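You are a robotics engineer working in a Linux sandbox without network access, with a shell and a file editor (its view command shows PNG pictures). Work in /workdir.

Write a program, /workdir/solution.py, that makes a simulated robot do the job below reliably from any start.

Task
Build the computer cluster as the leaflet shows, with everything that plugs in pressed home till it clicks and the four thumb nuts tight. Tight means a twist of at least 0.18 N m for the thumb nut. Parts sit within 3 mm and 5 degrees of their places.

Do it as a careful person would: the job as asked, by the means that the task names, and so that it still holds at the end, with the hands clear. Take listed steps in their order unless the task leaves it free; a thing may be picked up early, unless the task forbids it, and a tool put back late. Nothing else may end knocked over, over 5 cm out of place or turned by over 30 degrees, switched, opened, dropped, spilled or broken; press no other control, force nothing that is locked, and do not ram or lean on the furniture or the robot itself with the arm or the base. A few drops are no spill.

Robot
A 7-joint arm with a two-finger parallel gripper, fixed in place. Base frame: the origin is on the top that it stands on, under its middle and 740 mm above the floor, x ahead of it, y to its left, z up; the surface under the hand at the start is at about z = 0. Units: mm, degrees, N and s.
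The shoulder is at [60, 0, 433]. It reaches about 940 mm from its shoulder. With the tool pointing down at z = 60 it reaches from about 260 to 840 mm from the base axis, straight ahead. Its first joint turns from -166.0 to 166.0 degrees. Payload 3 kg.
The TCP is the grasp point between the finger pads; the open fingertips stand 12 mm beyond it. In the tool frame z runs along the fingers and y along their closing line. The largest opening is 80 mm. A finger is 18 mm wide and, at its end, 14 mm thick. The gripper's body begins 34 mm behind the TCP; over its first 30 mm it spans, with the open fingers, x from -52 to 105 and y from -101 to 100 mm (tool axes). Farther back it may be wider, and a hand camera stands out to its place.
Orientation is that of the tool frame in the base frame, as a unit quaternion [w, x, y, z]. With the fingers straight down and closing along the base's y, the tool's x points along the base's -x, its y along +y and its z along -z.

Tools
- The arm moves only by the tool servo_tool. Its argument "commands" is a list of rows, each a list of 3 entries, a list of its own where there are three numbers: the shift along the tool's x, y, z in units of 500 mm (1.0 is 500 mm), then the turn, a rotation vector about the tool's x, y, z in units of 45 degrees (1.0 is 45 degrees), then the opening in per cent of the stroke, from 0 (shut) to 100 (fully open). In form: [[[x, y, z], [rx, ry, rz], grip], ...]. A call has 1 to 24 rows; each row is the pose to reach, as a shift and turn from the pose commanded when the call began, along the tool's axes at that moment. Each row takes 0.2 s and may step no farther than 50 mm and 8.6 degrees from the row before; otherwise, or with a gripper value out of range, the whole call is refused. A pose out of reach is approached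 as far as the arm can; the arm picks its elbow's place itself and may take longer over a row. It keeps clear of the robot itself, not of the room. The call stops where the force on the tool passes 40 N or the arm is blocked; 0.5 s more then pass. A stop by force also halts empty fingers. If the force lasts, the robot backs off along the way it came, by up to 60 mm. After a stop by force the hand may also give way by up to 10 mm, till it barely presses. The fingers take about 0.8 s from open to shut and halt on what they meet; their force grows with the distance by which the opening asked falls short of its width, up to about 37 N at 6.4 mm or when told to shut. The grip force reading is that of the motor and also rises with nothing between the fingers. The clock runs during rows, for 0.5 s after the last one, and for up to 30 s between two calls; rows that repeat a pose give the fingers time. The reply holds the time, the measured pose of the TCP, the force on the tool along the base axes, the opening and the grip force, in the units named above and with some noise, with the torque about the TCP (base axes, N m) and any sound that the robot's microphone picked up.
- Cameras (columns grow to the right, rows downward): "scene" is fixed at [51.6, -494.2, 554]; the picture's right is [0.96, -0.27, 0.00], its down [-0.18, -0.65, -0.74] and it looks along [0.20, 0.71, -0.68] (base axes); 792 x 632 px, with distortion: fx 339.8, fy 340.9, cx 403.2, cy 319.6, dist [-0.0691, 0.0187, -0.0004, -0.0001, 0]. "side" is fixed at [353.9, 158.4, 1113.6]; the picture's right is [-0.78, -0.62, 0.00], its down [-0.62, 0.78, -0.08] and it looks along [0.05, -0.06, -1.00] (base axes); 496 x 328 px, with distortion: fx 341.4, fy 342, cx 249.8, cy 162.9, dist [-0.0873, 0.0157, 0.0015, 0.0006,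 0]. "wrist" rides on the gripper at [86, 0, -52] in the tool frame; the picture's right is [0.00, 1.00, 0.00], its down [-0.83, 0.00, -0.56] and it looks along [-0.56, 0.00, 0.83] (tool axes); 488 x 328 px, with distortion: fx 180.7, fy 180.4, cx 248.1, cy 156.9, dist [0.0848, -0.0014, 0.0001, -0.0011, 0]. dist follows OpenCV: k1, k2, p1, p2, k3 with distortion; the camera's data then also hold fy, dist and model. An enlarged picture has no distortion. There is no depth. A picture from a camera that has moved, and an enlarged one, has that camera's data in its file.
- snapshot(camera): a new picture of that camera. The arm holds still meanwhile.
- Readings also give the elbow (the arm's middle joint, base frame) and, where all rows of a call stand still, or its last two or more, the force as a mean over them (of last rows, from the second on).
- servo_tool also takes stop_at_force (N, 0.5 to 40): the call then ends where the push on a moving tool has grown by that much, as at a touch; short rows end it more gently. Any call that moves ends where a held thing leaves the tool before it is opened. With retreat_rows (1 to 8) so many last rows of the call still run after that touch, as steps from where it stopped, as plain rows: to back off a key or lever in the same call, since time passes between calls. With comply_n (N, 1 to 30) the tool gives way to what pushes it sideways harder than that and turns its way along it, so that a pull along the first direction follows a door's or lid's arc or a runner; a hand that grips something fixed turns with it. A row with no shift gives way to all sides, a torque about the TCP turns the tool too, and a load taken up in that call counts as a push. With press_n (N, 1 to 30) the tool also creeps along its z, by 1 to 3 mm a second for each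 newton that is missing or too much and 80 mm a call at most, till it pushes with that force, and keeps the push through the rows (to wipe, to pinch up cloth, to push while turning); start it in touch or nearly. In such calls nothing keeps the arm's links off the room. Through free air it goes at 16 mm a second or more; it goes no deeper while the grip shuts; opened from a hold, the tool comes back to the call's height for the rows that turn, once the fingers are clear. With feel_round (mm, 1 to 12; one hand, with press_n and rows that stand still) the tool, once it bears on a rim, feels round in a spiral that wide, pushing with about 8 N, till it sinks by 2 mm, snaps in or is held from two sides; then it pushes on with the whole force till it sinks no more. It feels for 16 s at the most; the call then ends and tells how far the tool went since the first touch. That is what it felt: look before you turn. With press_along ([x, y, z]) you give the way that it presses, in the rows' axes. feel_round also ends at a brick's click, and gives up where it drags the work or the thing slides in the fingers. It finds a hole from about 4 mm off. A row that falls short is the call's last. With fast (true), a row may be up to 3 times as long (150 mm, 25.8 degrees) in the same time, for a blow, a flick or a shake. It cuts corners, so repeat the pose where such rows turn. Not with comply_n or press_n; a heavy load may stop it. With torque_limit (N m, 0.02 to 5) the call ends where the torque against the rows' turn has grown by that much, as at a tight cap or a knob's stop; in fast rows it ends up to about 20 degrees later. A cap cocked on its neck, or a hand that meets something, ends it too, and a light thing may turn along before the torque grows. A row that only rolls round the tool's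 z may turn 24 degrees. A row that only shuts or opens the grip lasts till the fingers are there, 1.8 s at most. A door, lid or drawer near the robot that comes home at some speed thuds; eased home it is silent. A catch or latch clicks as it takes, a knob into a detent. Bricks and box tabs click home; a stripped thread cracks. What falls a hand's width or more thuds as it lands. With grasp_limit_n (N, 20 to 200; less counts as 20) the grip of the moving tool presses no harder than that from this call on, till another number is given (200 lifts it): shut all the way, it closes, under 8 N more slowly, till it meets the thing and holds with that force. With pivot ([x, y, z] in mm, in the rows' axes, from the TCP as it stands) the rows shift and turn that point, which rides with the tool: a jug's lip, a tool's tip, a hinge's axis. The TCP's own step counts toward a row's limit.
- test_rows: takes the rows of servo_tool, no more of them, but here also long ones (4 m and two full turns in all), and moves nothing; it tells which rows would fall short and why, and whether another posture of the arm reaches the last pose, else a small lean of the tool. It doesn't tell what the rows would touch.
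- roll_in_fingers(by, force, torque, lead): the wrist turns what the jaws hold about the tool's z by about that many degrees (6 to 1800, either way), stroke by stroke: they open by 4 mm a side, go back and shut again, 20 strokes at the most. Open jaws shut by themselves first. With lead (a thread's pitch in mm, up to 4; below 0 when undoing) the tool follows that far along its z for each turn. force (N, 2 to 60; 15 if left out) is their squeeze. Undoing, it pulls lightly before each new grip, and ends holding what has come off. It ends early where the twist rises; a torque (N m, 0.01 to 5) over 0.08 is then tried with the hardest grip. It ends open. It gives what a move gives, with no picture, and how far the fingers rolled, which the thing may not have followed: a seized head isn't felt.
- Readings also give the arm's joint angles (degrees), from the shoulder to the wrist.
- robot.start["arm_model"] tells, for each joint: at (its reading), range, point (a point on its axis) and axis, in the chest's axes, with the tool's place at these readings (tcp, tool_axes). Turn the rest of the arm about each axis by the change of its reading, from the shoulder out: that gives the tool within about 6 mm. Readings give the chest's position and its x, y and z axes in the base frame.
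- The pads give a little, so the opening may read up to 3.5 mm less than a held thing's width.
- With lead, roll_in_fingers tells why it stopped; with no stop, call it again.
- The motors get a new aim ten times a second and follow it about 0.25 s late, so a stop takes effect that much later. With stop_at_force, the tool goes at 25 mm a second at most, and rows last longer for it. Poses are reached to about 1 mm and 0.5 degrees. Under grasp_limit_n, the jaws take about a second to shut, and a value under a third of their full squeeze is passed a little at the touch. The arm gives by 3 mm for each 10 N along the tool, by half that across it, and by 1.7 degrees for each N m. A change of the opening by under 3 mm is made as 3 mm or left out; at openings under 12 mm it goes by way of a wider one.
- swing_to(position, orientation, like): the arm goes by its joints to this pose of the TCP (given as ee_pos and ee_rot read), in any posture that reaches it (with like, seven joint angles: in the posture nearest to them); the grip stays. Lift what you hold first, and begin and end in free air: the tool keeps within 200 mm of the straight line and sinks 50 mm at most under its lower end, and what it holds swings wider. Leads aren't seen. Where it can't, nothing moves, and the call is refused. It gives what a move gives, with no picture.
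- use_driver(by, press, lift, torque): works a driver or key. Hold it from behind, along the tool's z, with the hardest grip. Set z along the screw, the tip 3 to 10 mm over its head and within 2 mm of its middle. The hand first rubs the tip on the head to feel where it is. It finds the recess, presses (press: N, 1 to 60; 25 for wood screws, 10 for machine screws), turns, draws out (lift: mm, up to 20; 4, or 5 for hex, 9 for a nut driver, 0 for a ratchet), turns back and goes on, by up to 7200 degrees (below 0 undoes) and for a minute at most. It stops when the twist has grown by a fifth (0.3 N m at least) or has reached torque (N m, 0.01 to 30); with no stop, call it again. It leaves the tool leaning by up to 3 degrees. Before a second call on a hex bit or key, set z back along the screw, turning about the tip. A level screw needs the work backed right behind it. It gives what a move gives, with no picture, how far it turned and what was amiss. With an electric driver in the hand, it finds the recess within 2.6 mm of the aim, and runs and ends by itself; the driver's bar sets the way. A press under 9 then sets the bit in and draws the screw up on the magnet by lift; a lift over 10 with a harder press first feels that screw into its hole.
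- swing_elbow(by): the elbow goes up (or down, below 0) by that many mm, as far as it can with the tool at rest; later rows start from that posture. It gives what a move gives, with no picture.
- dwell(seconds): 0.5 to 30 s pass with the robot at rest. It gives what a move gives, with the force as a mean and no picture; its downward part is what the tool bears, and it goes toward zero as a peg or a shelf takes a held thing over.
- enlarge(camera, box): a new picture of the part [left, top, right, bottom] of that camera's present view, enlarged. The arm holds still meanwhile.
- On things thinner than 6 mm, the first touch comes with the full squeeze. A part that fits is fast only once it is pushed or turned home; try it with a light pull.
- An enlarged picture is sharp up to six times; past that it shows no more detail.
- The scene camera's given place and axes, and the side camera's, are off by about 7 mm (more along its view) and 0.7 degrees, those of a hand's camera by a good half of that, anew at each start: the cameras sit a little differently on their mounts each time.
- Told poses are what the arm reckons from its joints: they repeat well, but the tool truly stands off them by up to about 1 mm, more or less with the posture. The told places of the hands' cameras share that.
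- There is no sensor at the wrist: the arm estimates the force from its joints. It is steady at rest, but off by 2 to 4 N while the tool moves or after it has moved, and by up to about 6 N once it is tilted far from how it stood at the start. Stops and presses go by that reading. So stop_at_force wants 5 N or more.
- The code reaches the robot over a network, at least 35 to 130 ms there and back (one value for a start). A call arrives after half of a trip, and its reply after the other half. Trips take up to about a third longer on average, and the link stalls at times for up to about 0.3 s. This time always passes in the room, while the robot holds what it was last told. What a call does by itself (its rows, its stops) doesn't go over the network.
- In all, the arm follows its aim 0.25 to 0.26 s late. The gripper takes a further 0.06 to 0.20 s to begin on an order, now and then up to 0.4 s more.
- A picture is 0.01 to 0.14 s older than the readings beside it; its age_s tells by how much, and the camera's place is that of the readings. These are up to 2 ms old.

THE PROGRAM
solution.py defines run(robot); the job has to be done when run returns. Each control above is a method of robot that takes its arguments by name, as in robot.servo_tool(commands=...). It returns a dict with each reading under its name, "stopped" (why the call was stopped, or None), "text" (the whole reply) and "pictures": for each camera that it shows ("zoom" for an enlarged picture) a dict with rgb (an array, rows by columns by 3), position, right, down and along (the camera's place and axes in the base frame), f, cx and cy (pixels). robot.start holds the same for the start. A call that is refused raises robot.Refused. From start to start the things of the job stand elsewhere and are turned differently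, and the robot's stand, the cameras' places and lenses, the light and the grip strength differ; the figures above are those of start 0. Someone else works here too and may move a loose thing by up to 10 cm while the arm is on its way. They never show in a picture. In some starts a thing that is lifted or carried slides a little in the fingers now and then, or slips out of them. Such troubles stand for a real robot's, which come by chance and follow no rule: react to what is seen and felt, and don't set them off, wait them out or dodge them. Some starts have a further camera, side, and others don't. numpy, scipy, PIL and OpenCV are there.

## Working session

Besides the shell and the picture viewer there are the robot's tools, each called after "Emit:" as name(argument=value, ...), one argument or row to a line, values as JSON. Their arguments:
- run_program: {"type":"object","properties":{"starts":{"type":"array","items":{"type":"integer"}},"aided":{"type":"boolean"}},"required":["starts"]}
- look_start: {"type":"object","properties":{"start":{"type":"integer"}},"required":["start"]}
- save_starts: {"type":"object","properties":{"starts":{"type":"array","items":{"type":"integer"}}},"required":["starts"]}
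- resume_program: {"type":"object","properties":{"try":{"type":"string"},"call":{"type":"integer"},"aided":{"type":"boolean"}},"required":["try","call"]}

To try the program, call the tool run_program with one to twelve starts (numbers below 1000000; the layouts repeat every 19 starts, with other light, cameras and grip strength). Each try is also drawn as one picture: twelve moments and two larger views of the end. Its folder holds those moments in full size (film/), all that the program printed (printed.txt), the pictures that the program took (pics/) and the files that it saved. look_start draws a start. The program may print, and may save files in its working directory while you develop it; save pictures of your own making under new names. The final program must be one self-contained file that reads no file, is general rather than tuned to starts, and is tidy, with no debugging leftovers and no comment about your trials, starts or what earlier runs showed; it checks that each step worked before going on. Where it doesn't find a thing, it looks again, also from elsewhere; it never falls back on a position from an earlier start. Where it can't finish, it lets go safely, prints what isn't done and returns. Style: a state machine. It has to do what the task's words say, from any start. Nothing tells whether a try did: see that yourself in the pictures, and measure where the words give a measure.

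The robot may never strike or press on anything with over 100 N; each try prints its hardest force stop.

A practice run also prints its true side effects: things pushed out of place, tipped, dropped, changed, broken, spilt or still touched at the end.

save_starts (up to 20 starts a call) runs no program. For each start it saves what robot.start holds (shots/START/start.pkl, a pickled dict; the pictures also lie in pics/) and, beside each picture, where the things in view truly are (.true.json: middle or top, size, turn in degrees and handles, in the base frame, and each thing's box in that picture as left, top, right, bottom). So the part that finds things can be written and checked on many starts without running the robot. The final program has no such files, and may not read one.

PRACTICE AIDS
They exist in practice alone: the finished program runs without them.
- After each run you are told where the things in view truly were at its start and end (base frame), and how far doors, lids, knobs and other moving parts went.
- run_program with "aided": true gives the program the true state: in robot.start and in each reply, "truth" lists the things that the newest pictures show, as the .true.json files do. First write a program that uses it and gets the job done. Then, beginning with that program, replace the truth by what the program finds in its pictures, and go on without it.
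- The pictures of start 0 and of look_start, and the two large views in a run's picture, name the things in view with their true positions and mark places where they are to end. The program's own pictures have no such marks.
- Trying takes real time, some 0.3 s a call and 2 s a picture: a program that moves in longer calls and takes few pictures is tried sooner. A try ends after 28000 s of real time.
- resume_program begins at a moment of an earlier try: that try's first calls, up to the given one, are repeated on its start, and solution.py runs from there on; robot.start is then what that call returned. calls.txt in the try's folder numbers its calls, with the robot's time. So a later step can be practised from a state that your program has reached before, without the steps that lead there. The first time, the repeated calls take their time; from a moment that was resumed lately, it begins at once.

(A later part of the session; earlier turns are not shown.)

```bash
cd /workdir/dev; cat p2_vision.py p3_search.py
```

```text
# ----------------------------------------------------------------------------- pictures

# hue, saturation and brightness against the table's, each from and to
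COLOURS = {
    "red": ((-14, 11), (0.35, 9), (0.08, 9)), "orange": ((14, 31), (0.33, 9), (0.35, 9)),
    "brass": ((32, 66), (0.26, 0.72), (0.3, 9)), "yellow": ((42, 62), (0.48, 9), (0.1, 9)),
    "green": ((130, 172), (0.2, 9), (0.12, 9)), "blue": ((210, 238), (0.36, 9), (0.1, 9)),
    "purple": ((256, 297), (0.28, 9), (0.1, 9)), "black": (None, (-1, 9), (-1, 0.3)),
    "dark": (None, (-1, 0.36), (-1, 0.56)), "steel": ((190, 260), (0.04, 0.3), (0.4, 1.2)),
    "pale": (None, (-1, 0.22), (0.45, 9)),
}
LOOKS_LIKE = {"yellow": ("brass",), "brass": ("yellow", "orange"), "grille": ("black", "print"), "dark": ("black",),
              "black": ("print",)}


def within(value, bounds, soft):
    return np.clip(np.minimum(value - bounds[0], bounds[1] - value) / soft + 0.5, 0, 1)


def camera_of(picture):
    axes = np.array([picture[k] for k in ("right", "down", "along")]).T
    return pose(picture["position"], Rotation.from_matrix(axes).as_matrix())


class View:
    """An enlarged picture of the wrist camera, with the hand as it stood; seat is the camera's told pose on the tool."""

    def __init__(self, picture, tool, opening, seat, mount):
        self.rgb, self.f = picture["rgb"], picture["f"]
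        self.centre = np.array([picture["cx"], picture["cy"]]) - 0.5
        self.size = np.array(self.rgb.shape[1::-1])
        self.tool, self.told, self.opening, self.hand = tool, tool @ seat, opening, hand_at(round(opening, 1))
        self.aim(mount)
        self.white, self.known, self.hidden, self.maps = None, [], None, {}

    def aim(self, mount):
        """Takes account of how the camera truly sits on its mount."""
        self.camera = self.told @ mount
        self.eye, self.axes = self.camera[:3, 3], self.camera[:3, :3]

    def prepare(self, white, hidden):
        """Sets the table's colour, and the test for which places the room's fixtures hide."""
        self.white, self.hidden, self.maps = white, hidden, {}

    def discount(self, known):
        """Sets the things whose colours are not to count for any other."""
        self.known, self.maps = known, {key: found for key, found in self.maps.items() if key[0] in ("edges", "clear") and key[1]}

    def project(self, points):
        c = (points - self.eye) @ self.axes
        return c[..., :2] / np.maximum(c[..., 2:], 1) * self.f + self.centre

    def inside(self, pixels, margin=2):
        return ((pixels >= margin) & (pixels <= self.size - 1 - margin)).all(-1)

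    def shows(self, point, radius):
        return self.inside(self.project(point), -radius * self.scale(point))

    def sees(self, points, covers):
        """Which points neither the hand nor one of some things hides."""
        seen = np.ones(len(points), bool)
        for cover, place in [(self.hand, self.tool), *((other.model, other.at) for other in covers)]:
            back = inverse(place)
            seen[seen] = ~cover.hides(carry(back, points[seen]), carry(back, self.eye))
        return seen

    def ground(self, pixels, z):
        """Where the rays through these pixels meet the level z."""
        ray = np.insert((pixels - self.centre) / self.f, 2, 1, axis=-1) @ self.axes.T
        return self.eye + ray * ((z - self.eye[2]) / np.minimum(ray[..., 2:], -1e-3))

    def scale(self, point):
        """Pixels to the mm at a point."""
        return self.f / max((point - self.eye) @ self.axes[:, 2], 20)

    def outline(self, shapes, grow):
        """A mask of convex shapes, each given by its corners."""
        mask = np.zeros(self.rgb.shape[:2], np.uint8)
        for corners in shapes:
            if ((corners - self.eye) @ self.axes[:, 2]).min() > 10:
                cv2.fillConvexPoly(mask, cv2.convexHull(self.project(corners).round().astype(np.int32)), 1)
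        return cv2.dilate(mask, np.ones((2 * int(grow) + 1,) * 2, np.uint8))

    def packed(self, name, level):
        """A map of the picture in bytes, halved level times: its edges' directions, what is in the clear, or a colour."""
        if (name, level) not in self.maps:
            if name == "edges":
                found = self.edge_layer(level) * self.layer("clear", level)[..., None]
            elif level > 1:
                found = cv2.pyrDown(self.layer(name, level - 1))
            elif name == "clear":
                found = self.clear_layer(level)
            else:
                found = self.colour_layer(name, level) * self.layer("clear", level)
            self.maps[name, level] = np.uint8(127.0 * found + 128.5)
        return self.maps[name, level]

    def layer(self, name, level):
        return (self.packed(name, level) - np.float32(128)) / 127

    def read(self, name, level, x, y):
        """A map's values at some of its pixels; nought outside the picture."""
        return (cv2.remap(self.packed(name, level), x, y, cv2.INTER_LINEAR, borderValue=(128, 128)) - np.float32(128)) / 127

    def reduced(self, level):
        rgb = self.rgb
        for _ in range(level):
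            rgb = cv2.pyrDown(rgb)
        return np.float32(rgb)

    @lru_cache(maxsize=8)
    def tone(self, level):
        return cv2.GaussianBlur(np.log(self.reduced(level) + 40), (0, 0), 0.7 if level == 0 else 0.3)

    def clear_layer(self, level):
        clear = 1 - self.outline([carry(self.tool, finger.corners) for finger in self.hand.fingers], 2 + self.scale(self.tool[:3, 3]))
        if self.hidden:
            rows, columns = (spread(0, end, 10) for end in self.size[::-1])
            hidden = self.hidden(self.ground(lattice(rows, columns)[:, ::-1], 10), self.eye).reshape(len(rows), -1)
            clear = clear * (1 - cv2.resize(np.float32(cv2.dilate(np.uint8(hidden), None)), tuple(self.size)))
        return clear[::level + 1, ::level + 1]

    def edge_layer(self, level):
        x, y = (cv2.Sobel(self.tone(level), -1, *order, scale=1 / 8) for order in ((1, 0), (0, 1)))
        even, odd = (cv2.transform(product, np.ones((1, 3))) for product in (x * x - y * y, 2 * x * y))
        strength = cv2.magnitude(even, odd) + (0.025 * 1.3 ** level) ** 2
        return cv2.GaussianBlur(cv2.merge([even / strength, odd / strength]), (0, 0), 0.8)

    def colour_layer(self, name, level):
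        if name == "grille":
            return np.maximum(self.layer("black", level), self.layer("print", level))
        scale = self.scale(self.ground(self.size / 2, 10))
        shapes = [carry(thing.at, solid.corners) for thing in self.known if self.shows(thing.middle, thing.model.radius)
                  for solid in thing.model.solids
                  if solid.colour == name or name in LOOKS_LIKE.get(solid.colour, ()) and solid.half[2] > 1.5]
        free = 1 - self.outline(shapes, 1 + scale)[::level + 1, ::level + 1] if shapes else 1
        rgb = self.reduced(0 if name == "print" else level)
        balanced = cv2.transform(rgb, np.c_[np.diag(1 / self.white), 2 / self.white])
        hue, saturation, brightness = cv2.split(cv2.cvtColor(balanced, cv2.COLOR_RGB2HSV))
        if name == "print":
            paper = cv2.morphologyEx(brightness, cv2.MORPH_CLOSE, np.ones((2 * int(scale + 1) + 1,) * 2, np.uint8))
            ink = within(1 - brightness / paper, (0.14, 9), 0.1) * (paper > 0.5) * (saturation < 0.25)
            ink = cv2.GaussianBlur(cv2.pyrDown(ink) if level else ink, (0, 0), 2 * scale / (level + 1))
            return within(ink, (0.17, 9), 0.2) * free
        hues, saturations, brightnesses = COLOURS[name]
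        found = within(saturation, saturations, 0.4 * saturations[0] if hues else 0.1) * within(brightness, brightnesses, 0.1)
        return found * free * (within(hue - 360 * np.float32(hue > 330), hues, 5) if hues else 1)


def table_colour(views):
    pixels = np.vstack([view.rgb[::8, ::8].reshape(-1, 3) for view in views]).astype(float)
    brightness = pixels.sum(1)
    lo, hi = np.percentile(brightness, [55, 85])
    return np.median(pixels[(brightness >= lo) & (brightness <= hi)], axis=0)


def sample(image, pixels):
    return cv2.remap(image, pixels.astype(np.float32), None, cv2.INTER_LINEAR, borderMode=cv2.BORDER_REPLICATE)


class Edges:
    """A model's edges in one view, each with the steps in tone that cross its normal."""

    def __init__(self, model, at, view, reach, covers):
        points, tangents, seen, lifted = model.edges_from(carry(inverse(at), view.eye))
        points, lifted = carry(at, points), carry(at, lifted)
        seen &= view.inside(view.project(points), 3)
        seen[seen] = view.sees(lifted[seen], covers)
        self.view, self.index, self.count = view, np.flatnonzero(seen), int(seen.sum())
        self.local = carry(inverse(at), points[seen])
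        if not self.count:
            return
        self.pixels = view.project(points[seen])
        along = unit(view.project(points[seen] + tangents[seen] @ at[:3, :3].T) - self.pixels)
        self.normals = along[:, ::-1] * [-1, 1]
        span = int(np.ceil(reach)) + 2
        line = self.pixels[:, None] + np.arange(-span, span + 1)[:, None] * self.normals[:, None]
        profile = sum(sample(view.tone(0), line + s * along[:, None]) for s in (-2, 0, 2)) / 3
        step = np.linalg.norm(profile[:, 2:] - profile[:, :-2], axis=2) / 2
        before, here, after = step[:, :-2], step[:, 1:-1], step[:, 2:]
        bend = np.minimum(before - 2 * here + after, -1e-6)
        self.offsets = np.arange(2 - span, span - 1) + np.clip((before - after) / (2 * bend), -0.5, 0.5)
        self.strength = np.where((here >= before) & (here > after), here ** 2 / (here ** 2 + 0.02 ** 2), 0)
        self.strength *= (here / step.max(1, keepdims=True).clip(1e-6)) ** 0.3

    def misses(self, at, width):
        """For each point the way to the likeliest step (pixels), and how much that step counts."""
        now = ((self.view.project(carry(at, self.local)) - self.pixels) * self.normals).sum(1)
        way = self.offsets - now[:, None]
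        worth = self.strength * np.exp(-0.5 * (way / width) ** 2)
        best = np.arange(self.count), worth.argmax(1)
        return way[best], worth[best]

    def slopes(self, at, frame):
        """How the points move along their normals with a small twist in the given frame."""
        view, points = self.view, carry(at, self.local)
        c = (points - view.eye) @ view.axes
        push = np.c_[self.normals, -(self.normals * c[:, :2]).sum(1) / c[:, 2]] * (view.f / c[:, 2:])
        push = push @ view.axes.T @ frame[:3, :3]
        return np.c_[push, np.cross(carry(inverse(frame), points), push) * np.radians(1)]


FREE = (30, 30, 30, 30, 30, 30)
LEVEL = (30, 30, 0.02, 0.01, 0.01, 30)


def fit(model, at, views, doubt=FREE, reach=3.0, covers=(), frame=None):
    """Moves a model till its edges lie on the pictures' edges.

    doubt holds how far the pose may be off along and about the axes of frame (the model's own if not given),
    reach how many mm the edges are looked for; covers are things that may hide some. Gives the pose and the share of the edges that were met.
    """
    hinge = shift(*model.middle) if frame is None else inverse(at) @ frame
    start, stiffness, support = at @ hinge, 1 / np.square(doubt), 0.0
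    for part in (1.0, 0.45, 0.2):
        widths = [max(reach * part * view.scale(at[:3, 3]), 1.6) / 2 for view in views]
        found = [(Edges(model, at, view, 2.5 * width, covers), width) for view, width in zip(views, widths)]
        found = [(edges, width) for edges, width in found if edges.count > 3]
        if not found:
            return at, 0.0
        for _ in range(4):
            normal, pull = np.diag(stiffness), -stiffness * twist(inverse(start) @ at @ hinge)
            for edges, width in found:
                way, worth = edges.misses(at, width)
                slopes = edges.slopes(at, at @ hinge)
                weighted = slopes.T * (worth / width ** 2 * min(1, 40 / edges.count))
                normal, pull = normal + weighted @ slopes, pull + weighted @ way
            at = at @ hinge @ untwist(np.linalg.solve(normal, pull)) @ inverse(hinge)
        support = np.concatenate([edges.misses(at, 1.0)[1] for edges, _ in found]).mean()
    return at, float(support)


def likeness(model, poses, views, grain, samples=60):
    """How well the model, in each of many like poses, explains the pictures; grain is the mm that don't matter.

    With fewer than ten samples only the colours count.
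    """
    outline, due = np.zeros((2, len(poses)))
    met, weights = np.zeros((2, len(model.colours), len(poses)))
    middles = carry(poses, [model.middle])[:, 0]
    for view in views:
        rows = np.flatnonzero(view.inside(view.project(middles), -model.radius * view.scale(view.ground(view.size / 2, 10))))
        if not len(rows):
            continue
        middle = middles[rows].mean(0)
        level = int(np.clip(np.round(np.log2(grain * view.scale(middle) / 1.6)), 0, 5))
        sight = unit(view.eye - middle) @ poses[rows[0], :3, :3]
        rims, ends, patches = model.look_from(tuple(np.round(sight * 4)), samples)
        lens = np.array([[view.f, 0, view.centre[0]], [0, view.f, view.centre[1]], [0, 0, 2 ** level]]) @ inverse(view.camera)[:3]
        lens = np.float32(lens @ poses[rows]).transpose(1, 0, 2).reshape(-1, 4)

        def project(points):
            x, y, z = (lens @ points).reshape(3, len(rows), -1)
            z = 1 / np.maximum(z, 1)
            return x * z, y * z

        x, y = project(rims)
        right, bottom = (view.size - 1) / 2 ** level
        share = (view.read("clear", level, x, y) + ((x >= 0) & (y >= 0) & (x <= right) & (y <= bottom))).mean(1) / 2
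        due[rows] += share
        for name, points, weight in patches:
            met[model.colours.index(name), rows] += weight * view.read(name, level, *project(points)).mean(1)
            weights[model.colours.index(name), rows] += weight * share
        if samples >= 10:
            found = view.read("edges", level, x, y)
            x, y = np.subtract(project(ends), (x, y))
            outline[rows] += ((found[..., 0] * (y * y - x * x) - found[..., 1] * (2 * x * y)) / (x * x + y * y + 1e-6)).mean(1)
    shares = np.clip(met / (weights + 1e-3), 0, 1)
    colour = np.exp((weights * np.log(shares + 0.05)).sum(0) / (weights.sum(0) + 1e-3)) - 0.05
    like_table = weights[np.equal(model.colours, "pale")].sum(0) / (weights.sum(0) + 1e-3)
    colour = colour.clip(0) * np.minimum(weights.sum(0) / 0.9, 1) * (1 - 0.7 * like_table ** 4)
    return np.sqrt(colour * outline.clip(0) / np.maximum(due, 0.9)) if samples >= 10 else colour


def polish(model, at, views, scatter, grain, cost=lambda poses: 0, axes=AXES):
    """Improves a pose by rounds of random trials; scatter holds the mm and degrees of the first, in the given axes."""
    random, scatter = np.random.default_rng(0), np.array(scatter, float)
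    for _ in range(6):
        trials = random.normal(size=(160, 6)) * scatter * np.minimum(np.arange(160), 1)[:, None]
        poses = nudged(at, model.middle, trials, axes)
        scores = likeness(model, poses, views, grain) - cost(poses)
        best = trials[np.argsort(-scores)[:14]]
        at = nudged(at, model.middle, best[:6].mean(0, keepdims=True), axes)[0]
        scatter, grain = 0.35 * scatter + 0.65 * best.std(0), grain * 0.85
    return at


def nudged(at, middle, twists, axes):
    """Many poses: at, shifted along some axes and turned about them through its point middle."""
    poses = np.tile(at, (len(twists), 1, 1))
    poses[:, :3, :3] = Rotation.from_rotvec(twists[:, 3:] @ axes.T, degrees=True).as_matrix() @ at[:3, :3]
    poses[:, :3, 3] = carry(at, middle) + twists[:, :3] @ axes.T - poses[:, :3, :3] @ middle
    return poses


class Imprint:
    """How a thing in the hand looks: points on it, evenly spread in a picture, and the edges that show at them."""

    def __init__(self, model, at, view, covers):
        points = np.vstack([solid.skin_samples(model.step / 7, rim=True) for solid in model.solids if solid.hard])
        points = np.random.default_rng(0).permutation(points[view.inside(view.project(carry(at, points[:, :3])), 4)])[:30000]
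        points = carry(at, points[:, :3] + 0.3 * points[:, 3:])
        points = points[view.sees(points, covers) & ~model.hides(carry(inverse(at), points), carry(inverse(at), view.eye))]
        self.marks = {}
        for level, cell in ((1, 3), (3, 8)) * (len(points) > 200):
            even = points[np.sort(np.unique(view.project(points) // cell, axis=0, return_index=True)[1])[:1000 * 4 // (level + 1)]]
            self.marks[level] = carry(inverse(at), even), self.edges(even[None], view, level)[0]

    def edges(self, points, view, level):
        x, y = np.float32(view.project(points) / 2 ** level).transpose(2, 0, 1).copy()
        return view.read("edges", level, x, y)

    def find(self, at, view, covers, doubt):
        """The pose to which the thing has slid between the pads, if it has, and how well that matches.

        Left alone, a thing slides mostly downward and turns a little; doubt widens that.
        """
        def tried(start, reach, count, level):
            ticks, (points, edges) = np.linspace(-reach, reach, count), marks[level]
            poses = nudged(start, pivot, lattice(ticks, [0], ticks, [0], 2 * ticks, [0]), axes)
            found = np.concatenate([self.edges(carry(some, points), view, level).reshape(len(some), -1) for some in np.array_split(poses, count)])
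            size = np.linalg.norm(edges) + 1e-6
            scores = found @ edges.ravel() / (size * np.maximum(np.linalg.norm(found, axis=1), 0.9 * size))
            aside, _, down = ((carry(poses, [pivot])[:, 0] - view.tool[:3, 3]) @ axes).T
            turned = np.degrees(np.arcsin(poses[:, :3, :3] @ (axes[:, 0] @ at[:3, :3]) @ axes[:, 2]))
            worth = scores - 0.04 / doubt * np.linalg.norm([aside / 1.2, np.maximum(down / 4, -down), turned / 4], axis=0)
            return poses[worth.argmax()], scores[worth.argmax()], worth.max()

        marks, up = {}, way_up(view.tool)
        axes, pivot = np.array([np.cross(up, view.tool[:3, 1]), view.tool[:3, 1], -up]).T, carry(inverse(at), view.tool[:3, 3])
        for level, (points, edges) in self.marks.items():
            seen = view.sees(carry(at, points), covers)
            marks[level] = points[seen], edges[seen]
        if not marks or len(marks[3][0]) < 20:
            return at, 1.0
        _, score, worth = tried(at, 0.15, 3, 1)
        found = [(at, score, worth + 0.02)]
        for start in (at, tried(at, 14, 17, 3)[0]):
            for reach in (1.5, 0.6, 0.2):
                start, score, worth = tried(start, reach, 7, 1)
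            found.append((start, score, worth))
        return max(found, key=lambda entry: entry[2])[:2]


# ----------------------------------------------------------------------------- finding things

PLUGS = (*CARD_COLOURS, "drive", "power", "fuse")
UPRIGHT, ON_BACK = np.eye(4), turn(EY, -90)
RESTS = {**{kind: [ON_BACK, turn(EY, 90), turn(EX, 90), turn(EX, -90), turn(EX, 180), UPRIGHT] for kind in PLUGS},
         "spacer": [UPRIGHT, turn(EX, 90)], "nut": [UPRIGHT, turn(EX, 180), turn(EX, 90)], "leaflet": [turn(EX, 57)]}
FURNITURE = ("board", "leaflet", "deck", "base", "card tray", "power tray")
FIXTURES = ("stand", "leaflet", "base", "card tray", "power tray")
FAINT, FAIR, SURE = 0.3, 0.5, 0.62
DOUBT = 3.0  # mm by which a thing may be off till it is seen from near by


def rests_of(kind):
    return RESTS.get(kind, [UPRIGHT])


class Thing:
    """One thing on the table, where it is believed to be."""

    def __init__(self, kind, at, score=1.0):
        self.kind, self.model, self.at, self.score = kind, MODELS[kind], at, score
        self.site, self.doubt, self.moves, self.failed = None, DOUBT, 0, []

    @property
    def loose(self):
        """Whether it is a part that is not built in yet."""
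        return self.kind not in FIXTURES and (self.site is None or self.site.use == "holder")

    @property
    def root(self):
        """The thing on the table that carries it."""
        return self.site.host.root if self.site else self

    @property
    def middle(self):
        return carry(self.at, self.model.middle)

    @property
    def corners(self):
        return carry(self.at, self.model.corners)

    def distance(self, points):
        return self.model.distance(carry(inverse(self.at), points))


def grounded(places, things):
    """The places, each on the table or on the highest plate that lies there."""
    places = places * [1.0, 1.0, 0.0]
    for thing in things:
        if thing.kind in FURNITURE and thing.kind != "leaflet":
            plate = max(thing.model.solids, key=lambda solid: solid.half[0])
            on = (np.abs(carry(inverse(thing.at), places)) < plate.half)[:, :2].all(1)
            places[on, 2] = np.maximum(places[on, 2], thing.at[2, 3] + plate.hi[2])
    return places


def resting(model, axes, places):
    """Poses of a model, turned so, with its middle over these places and its lowest point at their height."""
    poses = np.tile(axes, (len(places), 1, 1))
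    poses[:, :3, 3] = places - np.r_[carry(axes, model.middle)[:2], lowest(axes, model.shell)]
    return poses


def headings(kind, rest, grain):
    """The ways that a thing may be turned on the table, in steps that move its rim by about two grains."""
    if kind in ("spacer", "nut") and abs(rest[2, 2]) > 0.9:
        return [rest]
    full = 180 if kind in ("base", "deck", "spacer") else 360
    return [turn(EZ, yaw) @ rest for yaw in spread(0, full, np.degrees(2 * grain / MODELS[kind].radius))]


def grain_of(kind):
    return float(np.clip(MODELS[kind].radius / 9, 2.2, 12))


def tried(kind, rests, places, views, grain, samples):
    """A pose for each rest, heading and place, and how well each explains the pictures."""
    model = MODELS[kind]
    poses = [resting(model, axes, places) for rest in rests for axes in headings(kind, rest, grain)]
    return np.array(poses), np.array([likeness(model, like, views, grain, samples) for like in poses])


def peaks(marks, scores, gap, count):
    """The best few of some points or poses, of which no two have all their marks within gap."""
    left, found = np.argsort(-scores)[:min(3000, (scores > 0).sum())], []
    while len(found) < count and len(left):
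        found.append(left[0])
        left = left[np.linalg.norm(marks[left] - marks[left[0]], axis=-1).max(-1) > gap]
    return found


def sightings(kind, rests, places, views, count):
    """The places where something most like this kind of thing shows; places gives places at a step."""
    grain = grain_of(kind)
    places = places(2.6 * grain)
    scores = np.max([likeness(MODELS[kind], resting(MODELS[kind], axes, places), views, 3 * grain, 8)
                     for rest in rests for axes in headings(kind, rest, 5 * grain)], axis=0)
    places = places[np.argsort(-scores)[:min(600, (scores > 0.2 * scores.max()).sum())]]
    places = (places[:, None] + 0.65 * grain * lattice([-1, 1], [-1, 1], [0])).reshape(-1, 3)
    if not len(places):
        return places
    scores = tried(kind, rests, places, views, 1.3 * grain, 30)[1].max(0)
    return places[peaks(places[:, None], scores, 0.6 * MODELS[kind].radius + 6, count)]


def oddness(kind, poses):
    """How unlikely poses are for a thing at rest: sunk into the table, high up, tilted or turned over."""
    foot = lowest(poses, MODELS[kind].shell[::3])
    leans = np.degrees(np.arccos((poses[:, 2, :3] @ np.array([rest[2, :3] for rest in rests_of(kind)]).T).clip(-1, 1)))
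    return 0.02 * np.maximum(-foot - 1, 0) + 0.001 * (np.abs(foot) + leans.min(1) + leans[:, 0].clip(0, 70))


def judged(kind, at, views, others):
    """A thing at the pose near this one that fits the edges, with a score for how well it explains the pictures."""
    model, near = MODELS[kind], [other for other in others if other.distance(carry(at, MODELS[kind].middle)) < 60]
    doubt = (30, 30, 0.3, 0.1, 0.1, 30) if kind in FIXTURES else (30, 30, 30, 8, 8, 30)
    covers = [other for other in near if other.kind not in FURNITURE or other.site]
    at, support = fit(model, at, views, doubt, 0.5 * grain_of(kind) + 1, covers, shift(*carry(at, model.middle)))
    gap = min([lowest(at, model.shell)] + [other.distance(carry(at, model.shell[::3])).min() for other in near])
    sunk, afloat = max(-gap - 2.5, 0), np.clip(gap - 3, 0, 15) * (kind != "leaflet")
    colour = likeness(model, at[None], views, 0.4 * grain_of(kind), 90)[0]
    return Thing(kind, at, np.sqrt(colour * support) - oddness(kind, at[None])[0] - 0.02 * sunk - 0.006 * afloat)


def recognise(kind, rests, place, views, others):
    """The thing of this kind, in or near one of these rests, that best explains what shows round a place."""
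    model, grain, small = MODELS[kind], grain_of(kind), kind not in FURNITURE
    views = [view for view in views if view.shows(place, 1.2 * model.radius)]
    ground = grounded(place[None], others if small else [])
    places = ground + lattice(*[np.arange(-2, 3) * grain] * 2, [0, 7, 14, 21] if small else [0])
    scatter = (grain, grain, 4, 9, 9, 7) if small else (grain / 2, grain / 2, 0.01, 0.01, 0.01, 400 / model.radius)
    poses, scores = tried(kind, rests, places, views, grain, 40)
    poses, scores, found = poses.reshape(-1, 4, 4), scores.ravel(), [Thing(kind, shift(*(place - model.middle)), 0.0)]
    for k in peaks(carry(poses, model.corners[::7]), scores, 3.5 * grain, 4):
        if scores[k] > max(0.8 * scores.max(), 0.1):
            at = polish(model, poses[k], views, scatter, 0.7 * grain, lambda trials: oddness(kind, trials))
            found.append(judged(kind, at, views, others))
    return best_of(found)


def levelled(thing):
    """The thing's pose, laid flat on the table if it nearly lies so."""
    up = max((rest[2, :3] for rest in rests_of(thing.kind)), key=lambda up: up @ thing.at[2, :3])
    lean = Rotation.align_vectors([EZ], [thing.at[:3, :3] @ up])[0]
    at = pose(axes=lean.as_matrix() @ thing.at[:3, :3])
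    at = moved(at, thing.middle - carry(at, thing.model.middle))
    foot, slight = lowest(at, thing.model.corners), np.degrees(lean.magnitude()) < min(5, 100 / thing.model.radius)
    if thing.kind in FURNITURE:
        return at if slight else thing.at
    return moved(at, -foot / 2 * EZ) if slight and abs(foot + 0.3) < 0.9 else thing.at


def best_of(things):
    return max(things, key=lambda thing: thing.score)


def reconsidered(thing, views, others):
    """The thing, or one of its kind in another rest where that explains the pictures better."""
    rests = rests_of(thing.kind)
    if thing.score > SURE or len(rests) == 1:
        return thing
    return best_of([thing, recognise(thing.kind, rests, thing.middle, views, others)])


def hunt(wanted, rests, places, views, others):
    """The likeliest things of some kinds that look alike; wanted tells how many of each, rests how many rests to try."""
    total, found = sum(wanted.values()), []
    sites = np.vstack([sightings(kind, rests_of(kind)[:rests], places, views, 2 * count + 1) for kind, count in wanted.items()])
    for k in peaks(sites[:, None], np.arange(len(sites), 0, -1), 12, len(sites)):
        if sum(thing.score > SURE for thing in found) < total:
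            new = best_of([recognise(kind, rests_of(kind)[:rests], sites[k], views, others) for kind in wanted])
            twins = [thing for thing in found if np.linalg.norm(thing.middle - new.middle) < 0.6 * new.model.radius]
            found = [thing for thing in found if thing not in twins] + [best_of([new, *twins])]
    found = [reconsidered(thing, views, others) for thing in sorted(found, key=lambda thing: -thing.score)[:total + 1]]
    found.sort(key=lambda thing: -thing.score)
    log('hunt', [(t.kind, t.middle.round().tolist(), round(float(t.score), 2)) for t in found])
    return [thing for kind, count in wanted.items() for thing in [t for t in found if t.kind == kind and t.score > FAINT][:count]]
```

```bash
cd /workdir/dev; cat p7_arm.py p8_eyes.py x_log.py; cat lg.sh rp.sh t_k2.py
```

```text
# ----------------------------------------------------------------------------- the robot's controls

class Fault(Exception):
    """A step did not work."""


class Arm:
    """Sends the robot its orders and keeps its last readings."""

    def __init__(self, robot):
        self.robot, self.chain, self.grip = robot, Chain(robot.start), 100.0
        self.read(robot.start)
        self.lens = robot.start["pictures"]["wrist"]
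        self.mount = np.eye(4)
        self.seat = inverse(self.tool) @ camera_of(self.lens)
        self.still = True

    def read(self, reply):
        w, x, y, z = reply["ee_rot"]
        self.tool = pose(reply["ee_pos"], Rotation.from_quat([x, y, z, w]).as_matrix())
        self.q, self.opening = np.array(reply["joint angles"]), reply["grip_width"]
        self.reply, self.still = reply, False
        return reply

    def rows(self, twists, **how):
        commands = [[(v[:3] / 500).tolist(), (v[3:] / 45).tolist(), self.grip] for v in np.array(twists, float)]
        return self.read(self.robot.servo_tool(commands=commands, **how))

    def step(self, way, pace=40.0, rest=0, **how):
        """Moves straight by a twist in the tool's frame, pace mm to a row, and rests for some rows."""
        count = np.ceil(max(np.linalg.norm(way[:3]) / pace, np.linalg.norm(way[3:]) / min(8, pace / 2), 1))
        count = int(min(count, 24 - rest))
        return self.rows([way * min(k / count, 1) for k in range(1, count + rest + 1)], **how)

    def glide(self, goal, pace=40.0, rest=0, **how):
        return self.step(twist(inverse(self.tool) @ goal), pace, rest, **how)

    def settle(self, goal, **how):
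        """Moves to a pose, and corrects what the servo leaves of the way."""
        for _ in range(3):
            if np.all(np.array(apart(self.tool, goal)) < (0.15, 0.12)) or self.glide(goal, 20, 1, **how)["stopped"]:
                break

    def roll(self, degrees, **how):
        """Turns the hand about its own axis. Gives how far it turned."""
        before = self.tool
        self.step(np.r_[np.zeros(5), degrees], **how)
        return heading((inverse(before) @ self.tool)[:, 0])

    def wait(self, rows=1, **how):
        return self.rows(np.zeros((rows, 6)), **how)

    def set_jaws(self, opening, **how):
        self.grip = float(np.clip(100 * opening / STROKE, 0, 100))
        self.wait(2, **how)

    def swing(self, goal, q, splits=3):
        """Goes by the joints to a pose in a posture; a swing that is refused is tried in halves. Gives whether it went."""
        x, y, z, w = Rotation.from_matrix(goal[:3, :3]).as_quat()
        try:
            self.read(self.robot.swing_to(position=goal[:3, 3].tolist(), orientation=[w, x, y, z], like=q.tolist()))
        except self.robot.Refused:
            middle = (self.q + q) / 2
            return splits > 0 and self.swing(self.chain.tool(middle), middle, splits - 1) and self.swing(goal, q, splits - 1)
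        return not self.reply["stopped"] and apart(self.tool, goal)[0] < 10

    def pixel(self, points, tool):
        """Where points show in the camera's plain picture."""
        c = carry(inverse(tool @ self.seat @ self.mount), points)
        ray = c[..., :2] / np.maximum(c[..., 2:], 1)
        bulge = 1 + self.lens["dist"][0] * (ray * ray).sum(-1, keepdims=True)
        return ray * bulge * self.lens["f"] + [self.lens["cx"], self.lens["cy"]]

    def picture(self, pixel, zoom):
        """An enlarged picture round a pixel of the plain one."""
        if not self.still:
            self.wait()
        size = np.array(self.lens["rgb"].shape[1::-1])
        half = size / np.clip(zoom, 1.05, 6) / 2
        middle = np.clip(pixel, half, size - half)
        box = np.r_[middle - half, middle + half].round().astype(int).tolist()
        reply = self.robot.enlarge(camera="wrist", box=box)
        self.still = True
        return View(reply["pictures"]["zoom"], self.tool, self.opening, self.seat, self.mount)

    def picture_of(self, points):
        """The closest picture that holds all these points."""
        pixels, size = self.pixel(points, self.tool), self.lens["rgb"].shape[1::-1]
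        lo, hi = np.clip(pixels.min(0), 0, size), np.clip(pixels.max(0), 0, size)
        return self.picture((lo + hi) / 2, (size / (hi - lo + 6)).min())


# ----------------------------------------------------------------------------- going and looking

class Worker(Arm):
    """The arm in its room: it gets about and looks at things."""

    def __init__(self, robot):
        super().__init__(robot)
        self.room, self.white, self.absent = Room(self.chain), None, []
        self.load, self.imprint, self.width = None, None, 0.0

    def rise_to_air(self):
        rise = self.room.headroom(self.tool, self.opening, self.load)
        if rise:
            self.glide(moved(self.tool, rise * EZ), 15)
            self.check_load()

    def travel(self, goal, q):
        """Goes to a pose of the tool in some posture: straight up into free air, across by the joints, and straight down."""
        self.rise_to_air()
        drop = self.room.headroom(goal, self.opening, self.load)
        high = moved(goal, drop * EZ)
        q = self.room.bent(q, [high])[0] if drop else q
        stops = self.room.route(self.q, q, self.opening, self.load)
        log('   travel', drop, stops and len(stops))
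        for stop, tool in [(stop, self.chain.tool(stop)) for stop in (stops or [])[:-1]] + [(q, high)]:
            there = stops is not None and self.swing(tool, stop)
            self.check_load()
            if not there:
                self.room.refused = np.vstack([self.room.refused, stop])
                raise Fault("the arm did not get through")
        if drop and self.glide(goal, 15, stop_at_force=12)["stopped"]:
            raise Fault("the hand met something")

    def check_load(self):
        if self.load and self.opening < self.width - 4:
            raise Fault(f"the {self.load[0].kind} is not in the fingers")

    def picture(self, pixel, zoom):
        view = super().picture(pixel, zoom)
        view.prepare(self.white, self.room.hidden)
        return view

    def survey(self, station, tiles, places, reach=640):
        """Pictures of some places from high above a station, out to some reach; tiles of them fill the camera's width."""
        views, size = [], np.array(self.lens["rgb"].shape[1::-1])
        out = (station - self.chain.shoulder) * [1, 1, 0]
        eye = self.chain.shoulder * [1, 1, 0] + unit(out) * np.clip(np.linalg.norm(out), 330, 520) + 530 * EZ
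        tools = [pointing(0 * EZ, heading(out) + roll) for roll in (-95, 0, 95)]
        tools = np.array([moved(tool, eye - (tool @ self.seat)[:3, 3]) for tool in tools])
        tools = tools[np.argsort(np.linalg.norm(tools[:, :3, 0] - self.tool[:3, 0], axis=1))]
        places = places[~self.room.hidden(places, eye) & (np.linalg.norm((places - eye)[:, :2], axis=1) < reach)]
        pixels = np.array([self.pixel(places, tool) for tool in tools])
        aside = np.abs(pixels / size - [0.5, 0.4]).max(-1)
        for tool, row in zip(tools, aside):
            row += hand_at(STROKE).hides(carry(inverse(tool), places), self.seat[:3, 3], 4)
        covered = aside.min(0) > 0.5
        for k, tool in enumerate(tools):
            (q,), (cost,) = self.room.follow([[tool]], self.q)
            if cost == np.inf or (~covered & (aside.argmin(0) == k)).sum() < 3:
                continue
            self.travel(tool, q)
            for tile in lattice(*(spread(0, end, end / tiles) for end in size)):
                seen = (np.abs(pixels[k] - tile) <= size / tiles / 2).all(1) & (aside[k] < 1)
                if (seen & ~covered & (aside.argmin(0) == k)).sum() > 2:
                    views.append(self.picture(tile, 0.94 * tiles))
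                    covered |= seen
        return views

    def look_round(self, points, height, count):
        """Pictures of some points from several sides, the TCP about height away from them."""
        middle, views = points.mean(0), []
        tools = np.array([moved(lean @ pointing(height * EZ, yaw), middle) for lean in LEANS for yaw in range(0, 360, 45)])
        tools = tools[self.room.air(tools, self.opening, self.load) > 15]
        eyes = (tools @ self.seat)[:, :3, 3]
        cost = np.array([6 * self.room.hidden(points, eye).mean() for eye in eyes]) + 3 * (1 + tools[:, 2, 2])
        for _ in range(count):
            q, effort = self.room.follow(tools[:, None], self.q)
            best = np.argmin(cost + effort)
            if cost[best] + effort[best] == np.inf:
                raise Fault("no place to look from")
            self.travel(tools[best], q[best])
            views.append(self.picture_of(points))
            cost += np.array([max(0, 36 - angle(eye - middle, eyes[best] - middle)) / 6 for eye in eyes])
        return views

    def calibrate(self, place):
        """Finds the board near a place and, from pictures of it, how the camera sits on its mount. Gives whether it did."""
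        views = self.look_round(place + 135 * carry(np.array(SPINS), [EX])[:, 0], 250, 2)
        board = best_of([recognise("board", [UPRIGHT], place, [view], []) for view in views])
        keep('board', views, [board])
        log('board', board.middle, board.score)
        if board.score < FAINT:
            return False
        model, views = board.model, self.look_round(board.corners, 250, 4) + self.look_round(board.corners, 150, 4)
        for reach in (10.0, 3.0, 1.5):
            marks, fits = model.corners * [0.6, 0.6, 1], []
            for view in views:
                at = polish(model, board.at, [view], (reach / 2,) * 3 + (0.01, 0.01, reach / 5), 0.4 * reach) if reach > 5 else board.at
                at, support = fit(model, at, [view], (30, 30, 30, 1, 1, 30), min(reach, 4))
                fits.append((view.project(carry(at, marks)), support / view.scale(board.middle)))

            def errors(x):
                at, rows = board.at @ untwist(x[6:]), []
                for view, (pixels, weight) in zip(views, fits):
                    view.aim(untwist(x[:6]))
                    rows += list(weight * (view.project(carry(at, marks)) - pixels).ravel())
                return np.r_[rows, x[:6] / [20, 20, 20, 2, 2, 2], 0.5 * carry(at, model.corners[::2])[:, 2]]

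            x = least_squares(errors, np.r_[twist(self.mount), np.zeros(6)], loss="soft_l1", f_scale=0.2).x
            miss = np.median(np.abs(errors(x)))
            self.mount, board.at = untwist(x[:6]), board.at @ untwist(x[6:])
        log('calib', x[:6], miss, np.array([w * v.scale(board.middle) for v, (_, w) in zip(views, fits)]))
        self.room.things += [board] * int(miss < 0.4)
        return miss < 0.4

    def find(self, wanted, views, rests=1, places=None):
        """Adds to the room the things of some kinds that these pictures show; one that was absent is the same again."""
        room, places = self.room, places or self.room.places
        for view in views:
            view.discount(room.things)
        plates = [] if set(wanted) & set(FURNITURE) else room.things
        found = hunt(wanted, rests, lambda step: grounded(places(step), plates), views, room.things)
        for new in found:
            thing = next((old for old in self.absent if old.kind == new.kind), new)
            self.absent = [old for old in self.absent if old is not thing]
            room.things.append(thing)
            sides = HALF_TURNS if thing.kind in ("base", "deck") else [UPRIGHT]
            room.shift(thing, min((new.at @ side for side in sides), key=lambda at: apart(at, thing.at)[1]))
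            thing.score, thing.doubt = new.score, DOUBT
        return found

    def look_closely(self, thing):
        """Measures a thing anew from near by. Gives whether it is still about where it was believed to be."""
        kind, model, others = thing.kind, thing.model, self.room.but(thing)
        if kind in FURNITURE:
            views = self.look_round(thing.corners, 200, 3)
            scatter = (4, 4, 2, 1.5, 1.5, 2) if thing.loose else (5, 5, 0.01, 0.01, 0.01, 2.5)
        else:
            views = self.look_round(thing.middle + lattice([-1, 1], [-1, 1], [0]) * (model.radius + 12), 125, 2)
            scatter = (3, 3, 3, 5, 5, 5)
        for view in views:
            view.discount(others)
        if thing.site:
            at, support = fit(model, thing.at, views, (3, 3, 1, 1, 1, 2) if thing.loose else (9, 9, 1, 0.3, 0.3, 5), 3, self.room.near(thing, 20))
            keep(f'close {kind}', views, [Thing(kind, at)])
            log('close in site', kind, round(support, 2), twist(inverse(thing.at) @ at))
            if support > (0.5 if thing.loose else 0.62):
                self.room.shift(thing, at)
                thing.doubt = 0.0
                return True
            thing.site = None if thing.loose else thing.site
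        found = judged(kind, polish(model, thing.at, views, scatter, 2, lambda poses: oddness(kind, poses)), views, others)
        if found.score < SURE and thing.loose:
            found = best_of([found, recognise(kind, rests_of(kind), thing.middle, views, others)])
        keep(f'close {kind}', views, [found])
        log('close', kind, found.middle, round(found.score, 2), 'moved', np.array(apart(thing.at, found.at)), 'up', found.at[2])
        if found.score < (FAIR if thing.loose else 0.4):
            return False
        self.room.shift(thing, levelled(found))
        thing.doubt, thing.score = 0.0, max(found.score, SURE)
        return True

    def match(self, thing, view, spot, doubt, reach=2.5, aside=0.0):
        """The pose of a thing that best fits one picture round a spot, and how well; it may lie some mm aside."""
        if self.load:
            self.load[0].at = self.tool @ inverse(self.load[1])
        covers = self.room.screens(thing, view.eye, spot)
        frame = pose(spot, thing.at[:3, :3] if thing.kind in FURNITURE else AXES)
        at, support = fit(thing.model, thing.at, [view], doubt, reach, covers, frame)
        for offset in lattice([-aside, 0, aside], [-aside, 0, aside], [0]):
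            if offset.any() and support < 0.55:
                other, better = fit(thing.model, moved(thing.at, offset), [view], doubt, reach, covers, frame)
                at, support = (other, better) if better > support + 0.08 else (at, support)
        keep(f'glance {thing.kind}', [view], [Thing(thing.kind, at)] + ([self.load[0]] if self.load else []))
        log('glance', thing.kind, round(support, 2), carry(at @ inverse(thing.at), spot) - spot, twist(inverse(thing.at) @ at)[3:])
        return at, support

    def glance(self, thing, doubt):
        """The same, for a new picture of the whole thing from where the hand is."""
        return self.match(thing, self.picture_of(thing.corners), thing.middle, doubt)

    def load_picture(self):
        """A picture of the thing in the hand."""
        self.check_load()
        thing, grip = self.load
        thing.at = self.tool @ inverse(grip)
        view = self.picture_of(thing.corners)
        view.prepare(self.white, None)
        return view

    def note_load(self, view, doubt=0.4):
        """Measures how the thing lies between the fingers, and notes how it looks there."""
        thing, before = self.load[0], self.load[0].at
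        covers = self.room.screens(thing, view.eye, thing.middle)
        thing.at, support = fit(thing.model, thing.at, [view], doubt * np.array([1, 0.5, 1, 1, 3, 1]), 1.2, covers, self.tool)
        self.load, self.imprint = (thing, inverse(thing.at) @ self.tool), Imprint(thing.model, thing.at, view, covers)
        keep(f'note {thing.kind}', [view], [thing])
        log('note', thing.kind, round(support, 2), twist(inverse(self.tool) @ thing.at @ inverse(before) @ self.tool), self.opening)

    def track_load(self, view=None, doubt=1):
        """Follows the thing between the fingers. Gives whether it has slid; if it can't be followed it is in doubt."""
        view, thing = view or self.load_picture(), self.load[0]
        before, corners = thing.at, thing.corners
        at, likeness = self.imprint.find(thing.at, view, self.room.screens(thing, view.eye, thing.middle), doubt)
        if likeness > 0.4:
            thing.at, self.load = at, (thing, inverse(at) @ self.tool)
        slid = np.linalg.norm(thing.corners - corners, axis=1).max() > 1.5 or (likeness <= 0.4 and not thing.doubt)
        thing.doubt = thing.doubt if likeness > 0.4 else DOUBT
        keep(f'load {thing.kind}', [view], [thing])
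        log('load', thing.kind, round(likeness, 2), twist(inverse(self.tool) @ thing.at @ inverse(before) @ self.tool)[[0, 2, 4]], self.opening, 'SLID' * int(slid))
        return slid


import pickle, time, os, io, glob, resource
np.set_printoptions(precision=2, suppress=True, linewidth=200)
LOG = open('log.txt', 'w'); T0 = time.time(); NOW = {'calls': 0, 'pics': 0, 'time': 0}
os.makedirs('k', exist_ok=True)
def log(*a):
    print(*a, file=LOG, flush=True)
def describe(m):
    out = f'{m.cost:.1f} w{m.width:.0f} tcp{np.round(m.grip[:3,3]).astype(int)} -> {m.stops[-1].site.use}'
    for st in m.stops:
        tool = st.at @ m.grip; out += f' {np.degrees(np.arccos(-tool[2,2].clip(-1,1)))*np.sign(tool[2,0]+1e-3):.0f}° {st.at[:3,3].round()}'
    return out
class Pk(pickle.Pickler):
    def persistent_id(self, o):
        if isinstance(o, Model): return ('model', next(k for k, m in MODELS.items() if m is o))
        if isinstance(o, type) and globals().get(o.__name__) is o and o.__module__ == Thing.__module__: return ('class', o.__name__)
        if isinstance(o, Timed): return ('robot', 0)
class Up(pickle.Unpickler):
    def persistent_load(self, p):
        return MODELS[p[1]] if p[0] == 'model' else globals()[p[1]] if p[0] == 'class' else NOW['robot']
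def keep(name, views, things):
    keys = ('rgb','f','centre','size','told','tool','opening','camera','eye','axes','white'); NOW['pics'] += 1
    pickle.dump(([{k: x for k, x in v.__dict__.items() if k in keys} for v in views], [(t.kind, t.at) for t in things],
                 [(t.kind, t.at) for t in NOW['builder'].room.things]), open(f"k/{NOW['pics']:04d}_{name.replace(' ', '_')}.pkl", 'wb'))
    print(f"[{NOW['pics']}]", end=' ', file=LOG)
def mark(builder, state):
    NOW['builder'] = builder
    log(f"== {state.__name__} call {NOW['calls']} t {NOW['time']:.0f} wall {time.time()-T0:.0f} cpu {time.process_time():.0f} {resource.getrusage(0).ru_maxrss//1000}MB")
    os.makedirs('ck', exist_ok=True)
    stop = builder.troubles - NOW.setdefault('t0', builder.troubles) > 12 or time.time() - T0 > MINUTES * 60
    Pk(open(f"ck/{NOW['calls']}_{NOW['time']:.2f}_{NOW['pics']:04d}.pkl", 'wb')).dump((builder, state.__name__, NOW['calls'], builder.reply['ee_pos']))
    if stop: log('EARLY STOP'); builder.report(); raise Halt
class Halt(BaseException): pass
MINUTES = 105
class Timed:
    def __init__(self, robot):
        self.robot, self.start, self.Refused = robot, robot.start, robot.Refused
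    def __getattr__(self, name):
        def call(**k):
            try: r = getattr(self.robot, name)(**k)
            except self.Refused as e:
                log('   REFUSED', NOW['calls'], name, {n: np.round(x, 3).tolist() for n, x in k.items() if n != 'commands' and not isinstance(x, str)}, 'from', NOW['builder'].q, e); raise
            NOW['calls'] += 1
            NOW['time'] = r.get('time', NOW['time'])
            odd = {n: x for n, x in r.items() if x and n not in ('time','ee_pos','ee_rot','force','torque','grip_width','gripper_force','joint angles','elbow','chest position','chest axes','text','pictures','mean force') and not n.startswith(('joints allow', 'stops so far', 'stopped in'))}
            if odd: log('   !', NOW['calls'], name, {n: x for n, x in k.items() if n not in ('commands', 'position', 'orientation', 'like')}, {n: x[:60] if isinstance(x, str) else x for n, x in odd.items()}, r.get('force'))
            with open('replies.txt', 'a') as f: print(NOW['calls'], name, {n: x for n, x in k.items() if n != 'commands'}, np.array(k['commands'][-1][0]) * 500 if 'commands' in k else '', r['text'].replace('\n', ' | '), file=f)
            return r
        return call
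plain_run = run
def run(robot):
    try: dev_run(robot)
    except Halt: pass
def dev_run(robot):
    NOW['robot'] = Timed(robot); NOW['time'] = robot.start.get('time', 9)
    if NOW['time'] < 1: return plain_run(NOW['robot'])
    f = sorted(glob.glob('/workdir/runs/%s/ck/%s_*.pkl' % RESUME))[-1]
    builder, state, NOW['calls'], place = Up(open(f, 'rb')).load()
    log('resumed', f); NOW['builder'] = builder
    for k, x in Builder.__dict__.get('FRESH', {}).items(): builder.__dict__.setdefault(k, x)
    if 'experiment' in globals(): return experiment(builder)
    builder.run(getattr(builder, state))
#!/bin/bash
# lg.sh run from to [width]: compact log
python3 - "$@" <<'P'
import sys,re
run=sys.argv[1]; a=int(sys.argv[2]) if len(sys.argv)>2 else 0; b=int(sys.argv[3]) if len(sys.argv)>3 else 10**6; w=int(sys.argv[4]) if len(sys.argv)>4 else 170
call=0; out=[]
for l in open(f'/workdir/runs/{run}/log.txt'):
    l=l.rstrip(); m=re.match(r'== (\w+) call (\d+) t (\d+)',l)
    if m:
        call=int(m[2]); l=f'={m[1]} {call}'
        if m[1] in('choose','inspect'): continue
    l=re.sub(r"'stopped': .stopped in row (\d+): the force on the tool changed by as \w*.",r'touch\1',l); l=re.sub(r'\s+',' ',l).replace('[ ','[').replace(' ]',']').replace('servo_tool ','')
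    if l.startswith('rolled'): l='rolled'+l[l.rindex('['):]
    l=l.replace("{'by': 1800, 'force': 15, 'torque': 0.25, 'lead': 1.0}",''); l=re.sub(r"\{touch(\d+).*?\}",r'touch\1',l)
    if re.search(r"\} \{'stops so far': '[^']*'\} ",l): continue
    if a<=call<=b: out.append(l[:w])
print('\n'.join(out).replace('\n=',' ='))
P
#!/bin/bash
# rp.sh run from to: compact replies
awk -v a=$2 -v b=$3 '$1>=a && $1<=b' /workdir/runs/$1/replies.txt | sed -E "s/ \| chest position.*1\.0\]\]//; s/ \| elbow: [^|]*//; s/\| joints allow[^|]*//; s/([0-9]\.[0-9]{2})[0-9]+/\1/g; s/gripper_force/gf/; s/servo_tool //; s/the commanded pose[^|]*//; s/joint angles/q/; s/'(position|orientation)': \[[^]]*\], //g; s/ee_rot[^|]*\| //; s/ \| / /g" | cut -c1-${4:-420}
from devlib import *
ims=[]
for a in sys.argv[1:]:
    if '_' in a: run=a; continue
    raw=a.endswith('r'); n=int(a.rstrip('r')); vs,fitted,room=kept(run,n)
    for v in vs:
        im=draw(v,[] if raw else [(MODELS[k],at) for k,at in fitted],s=1,gain=float(os.environ.get("G",1.3))); im=cv2.resize(im,(400,269),interpolation=cv2.INTER_AREA); cv2.putText(im,f'{run[9:]}:{n}',(5,20),0,.6,(0,255,255),2); ims.append(im)
C=int(os.environ.get('C',4))
while len(ims)%C: ims.append(ims[0]*0)
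cv2.imwrite('/workdir/pics/k.png',np.vstack([np.hstack(ims[i:i+C]) for i in range(0,len(ims),C)]))
```

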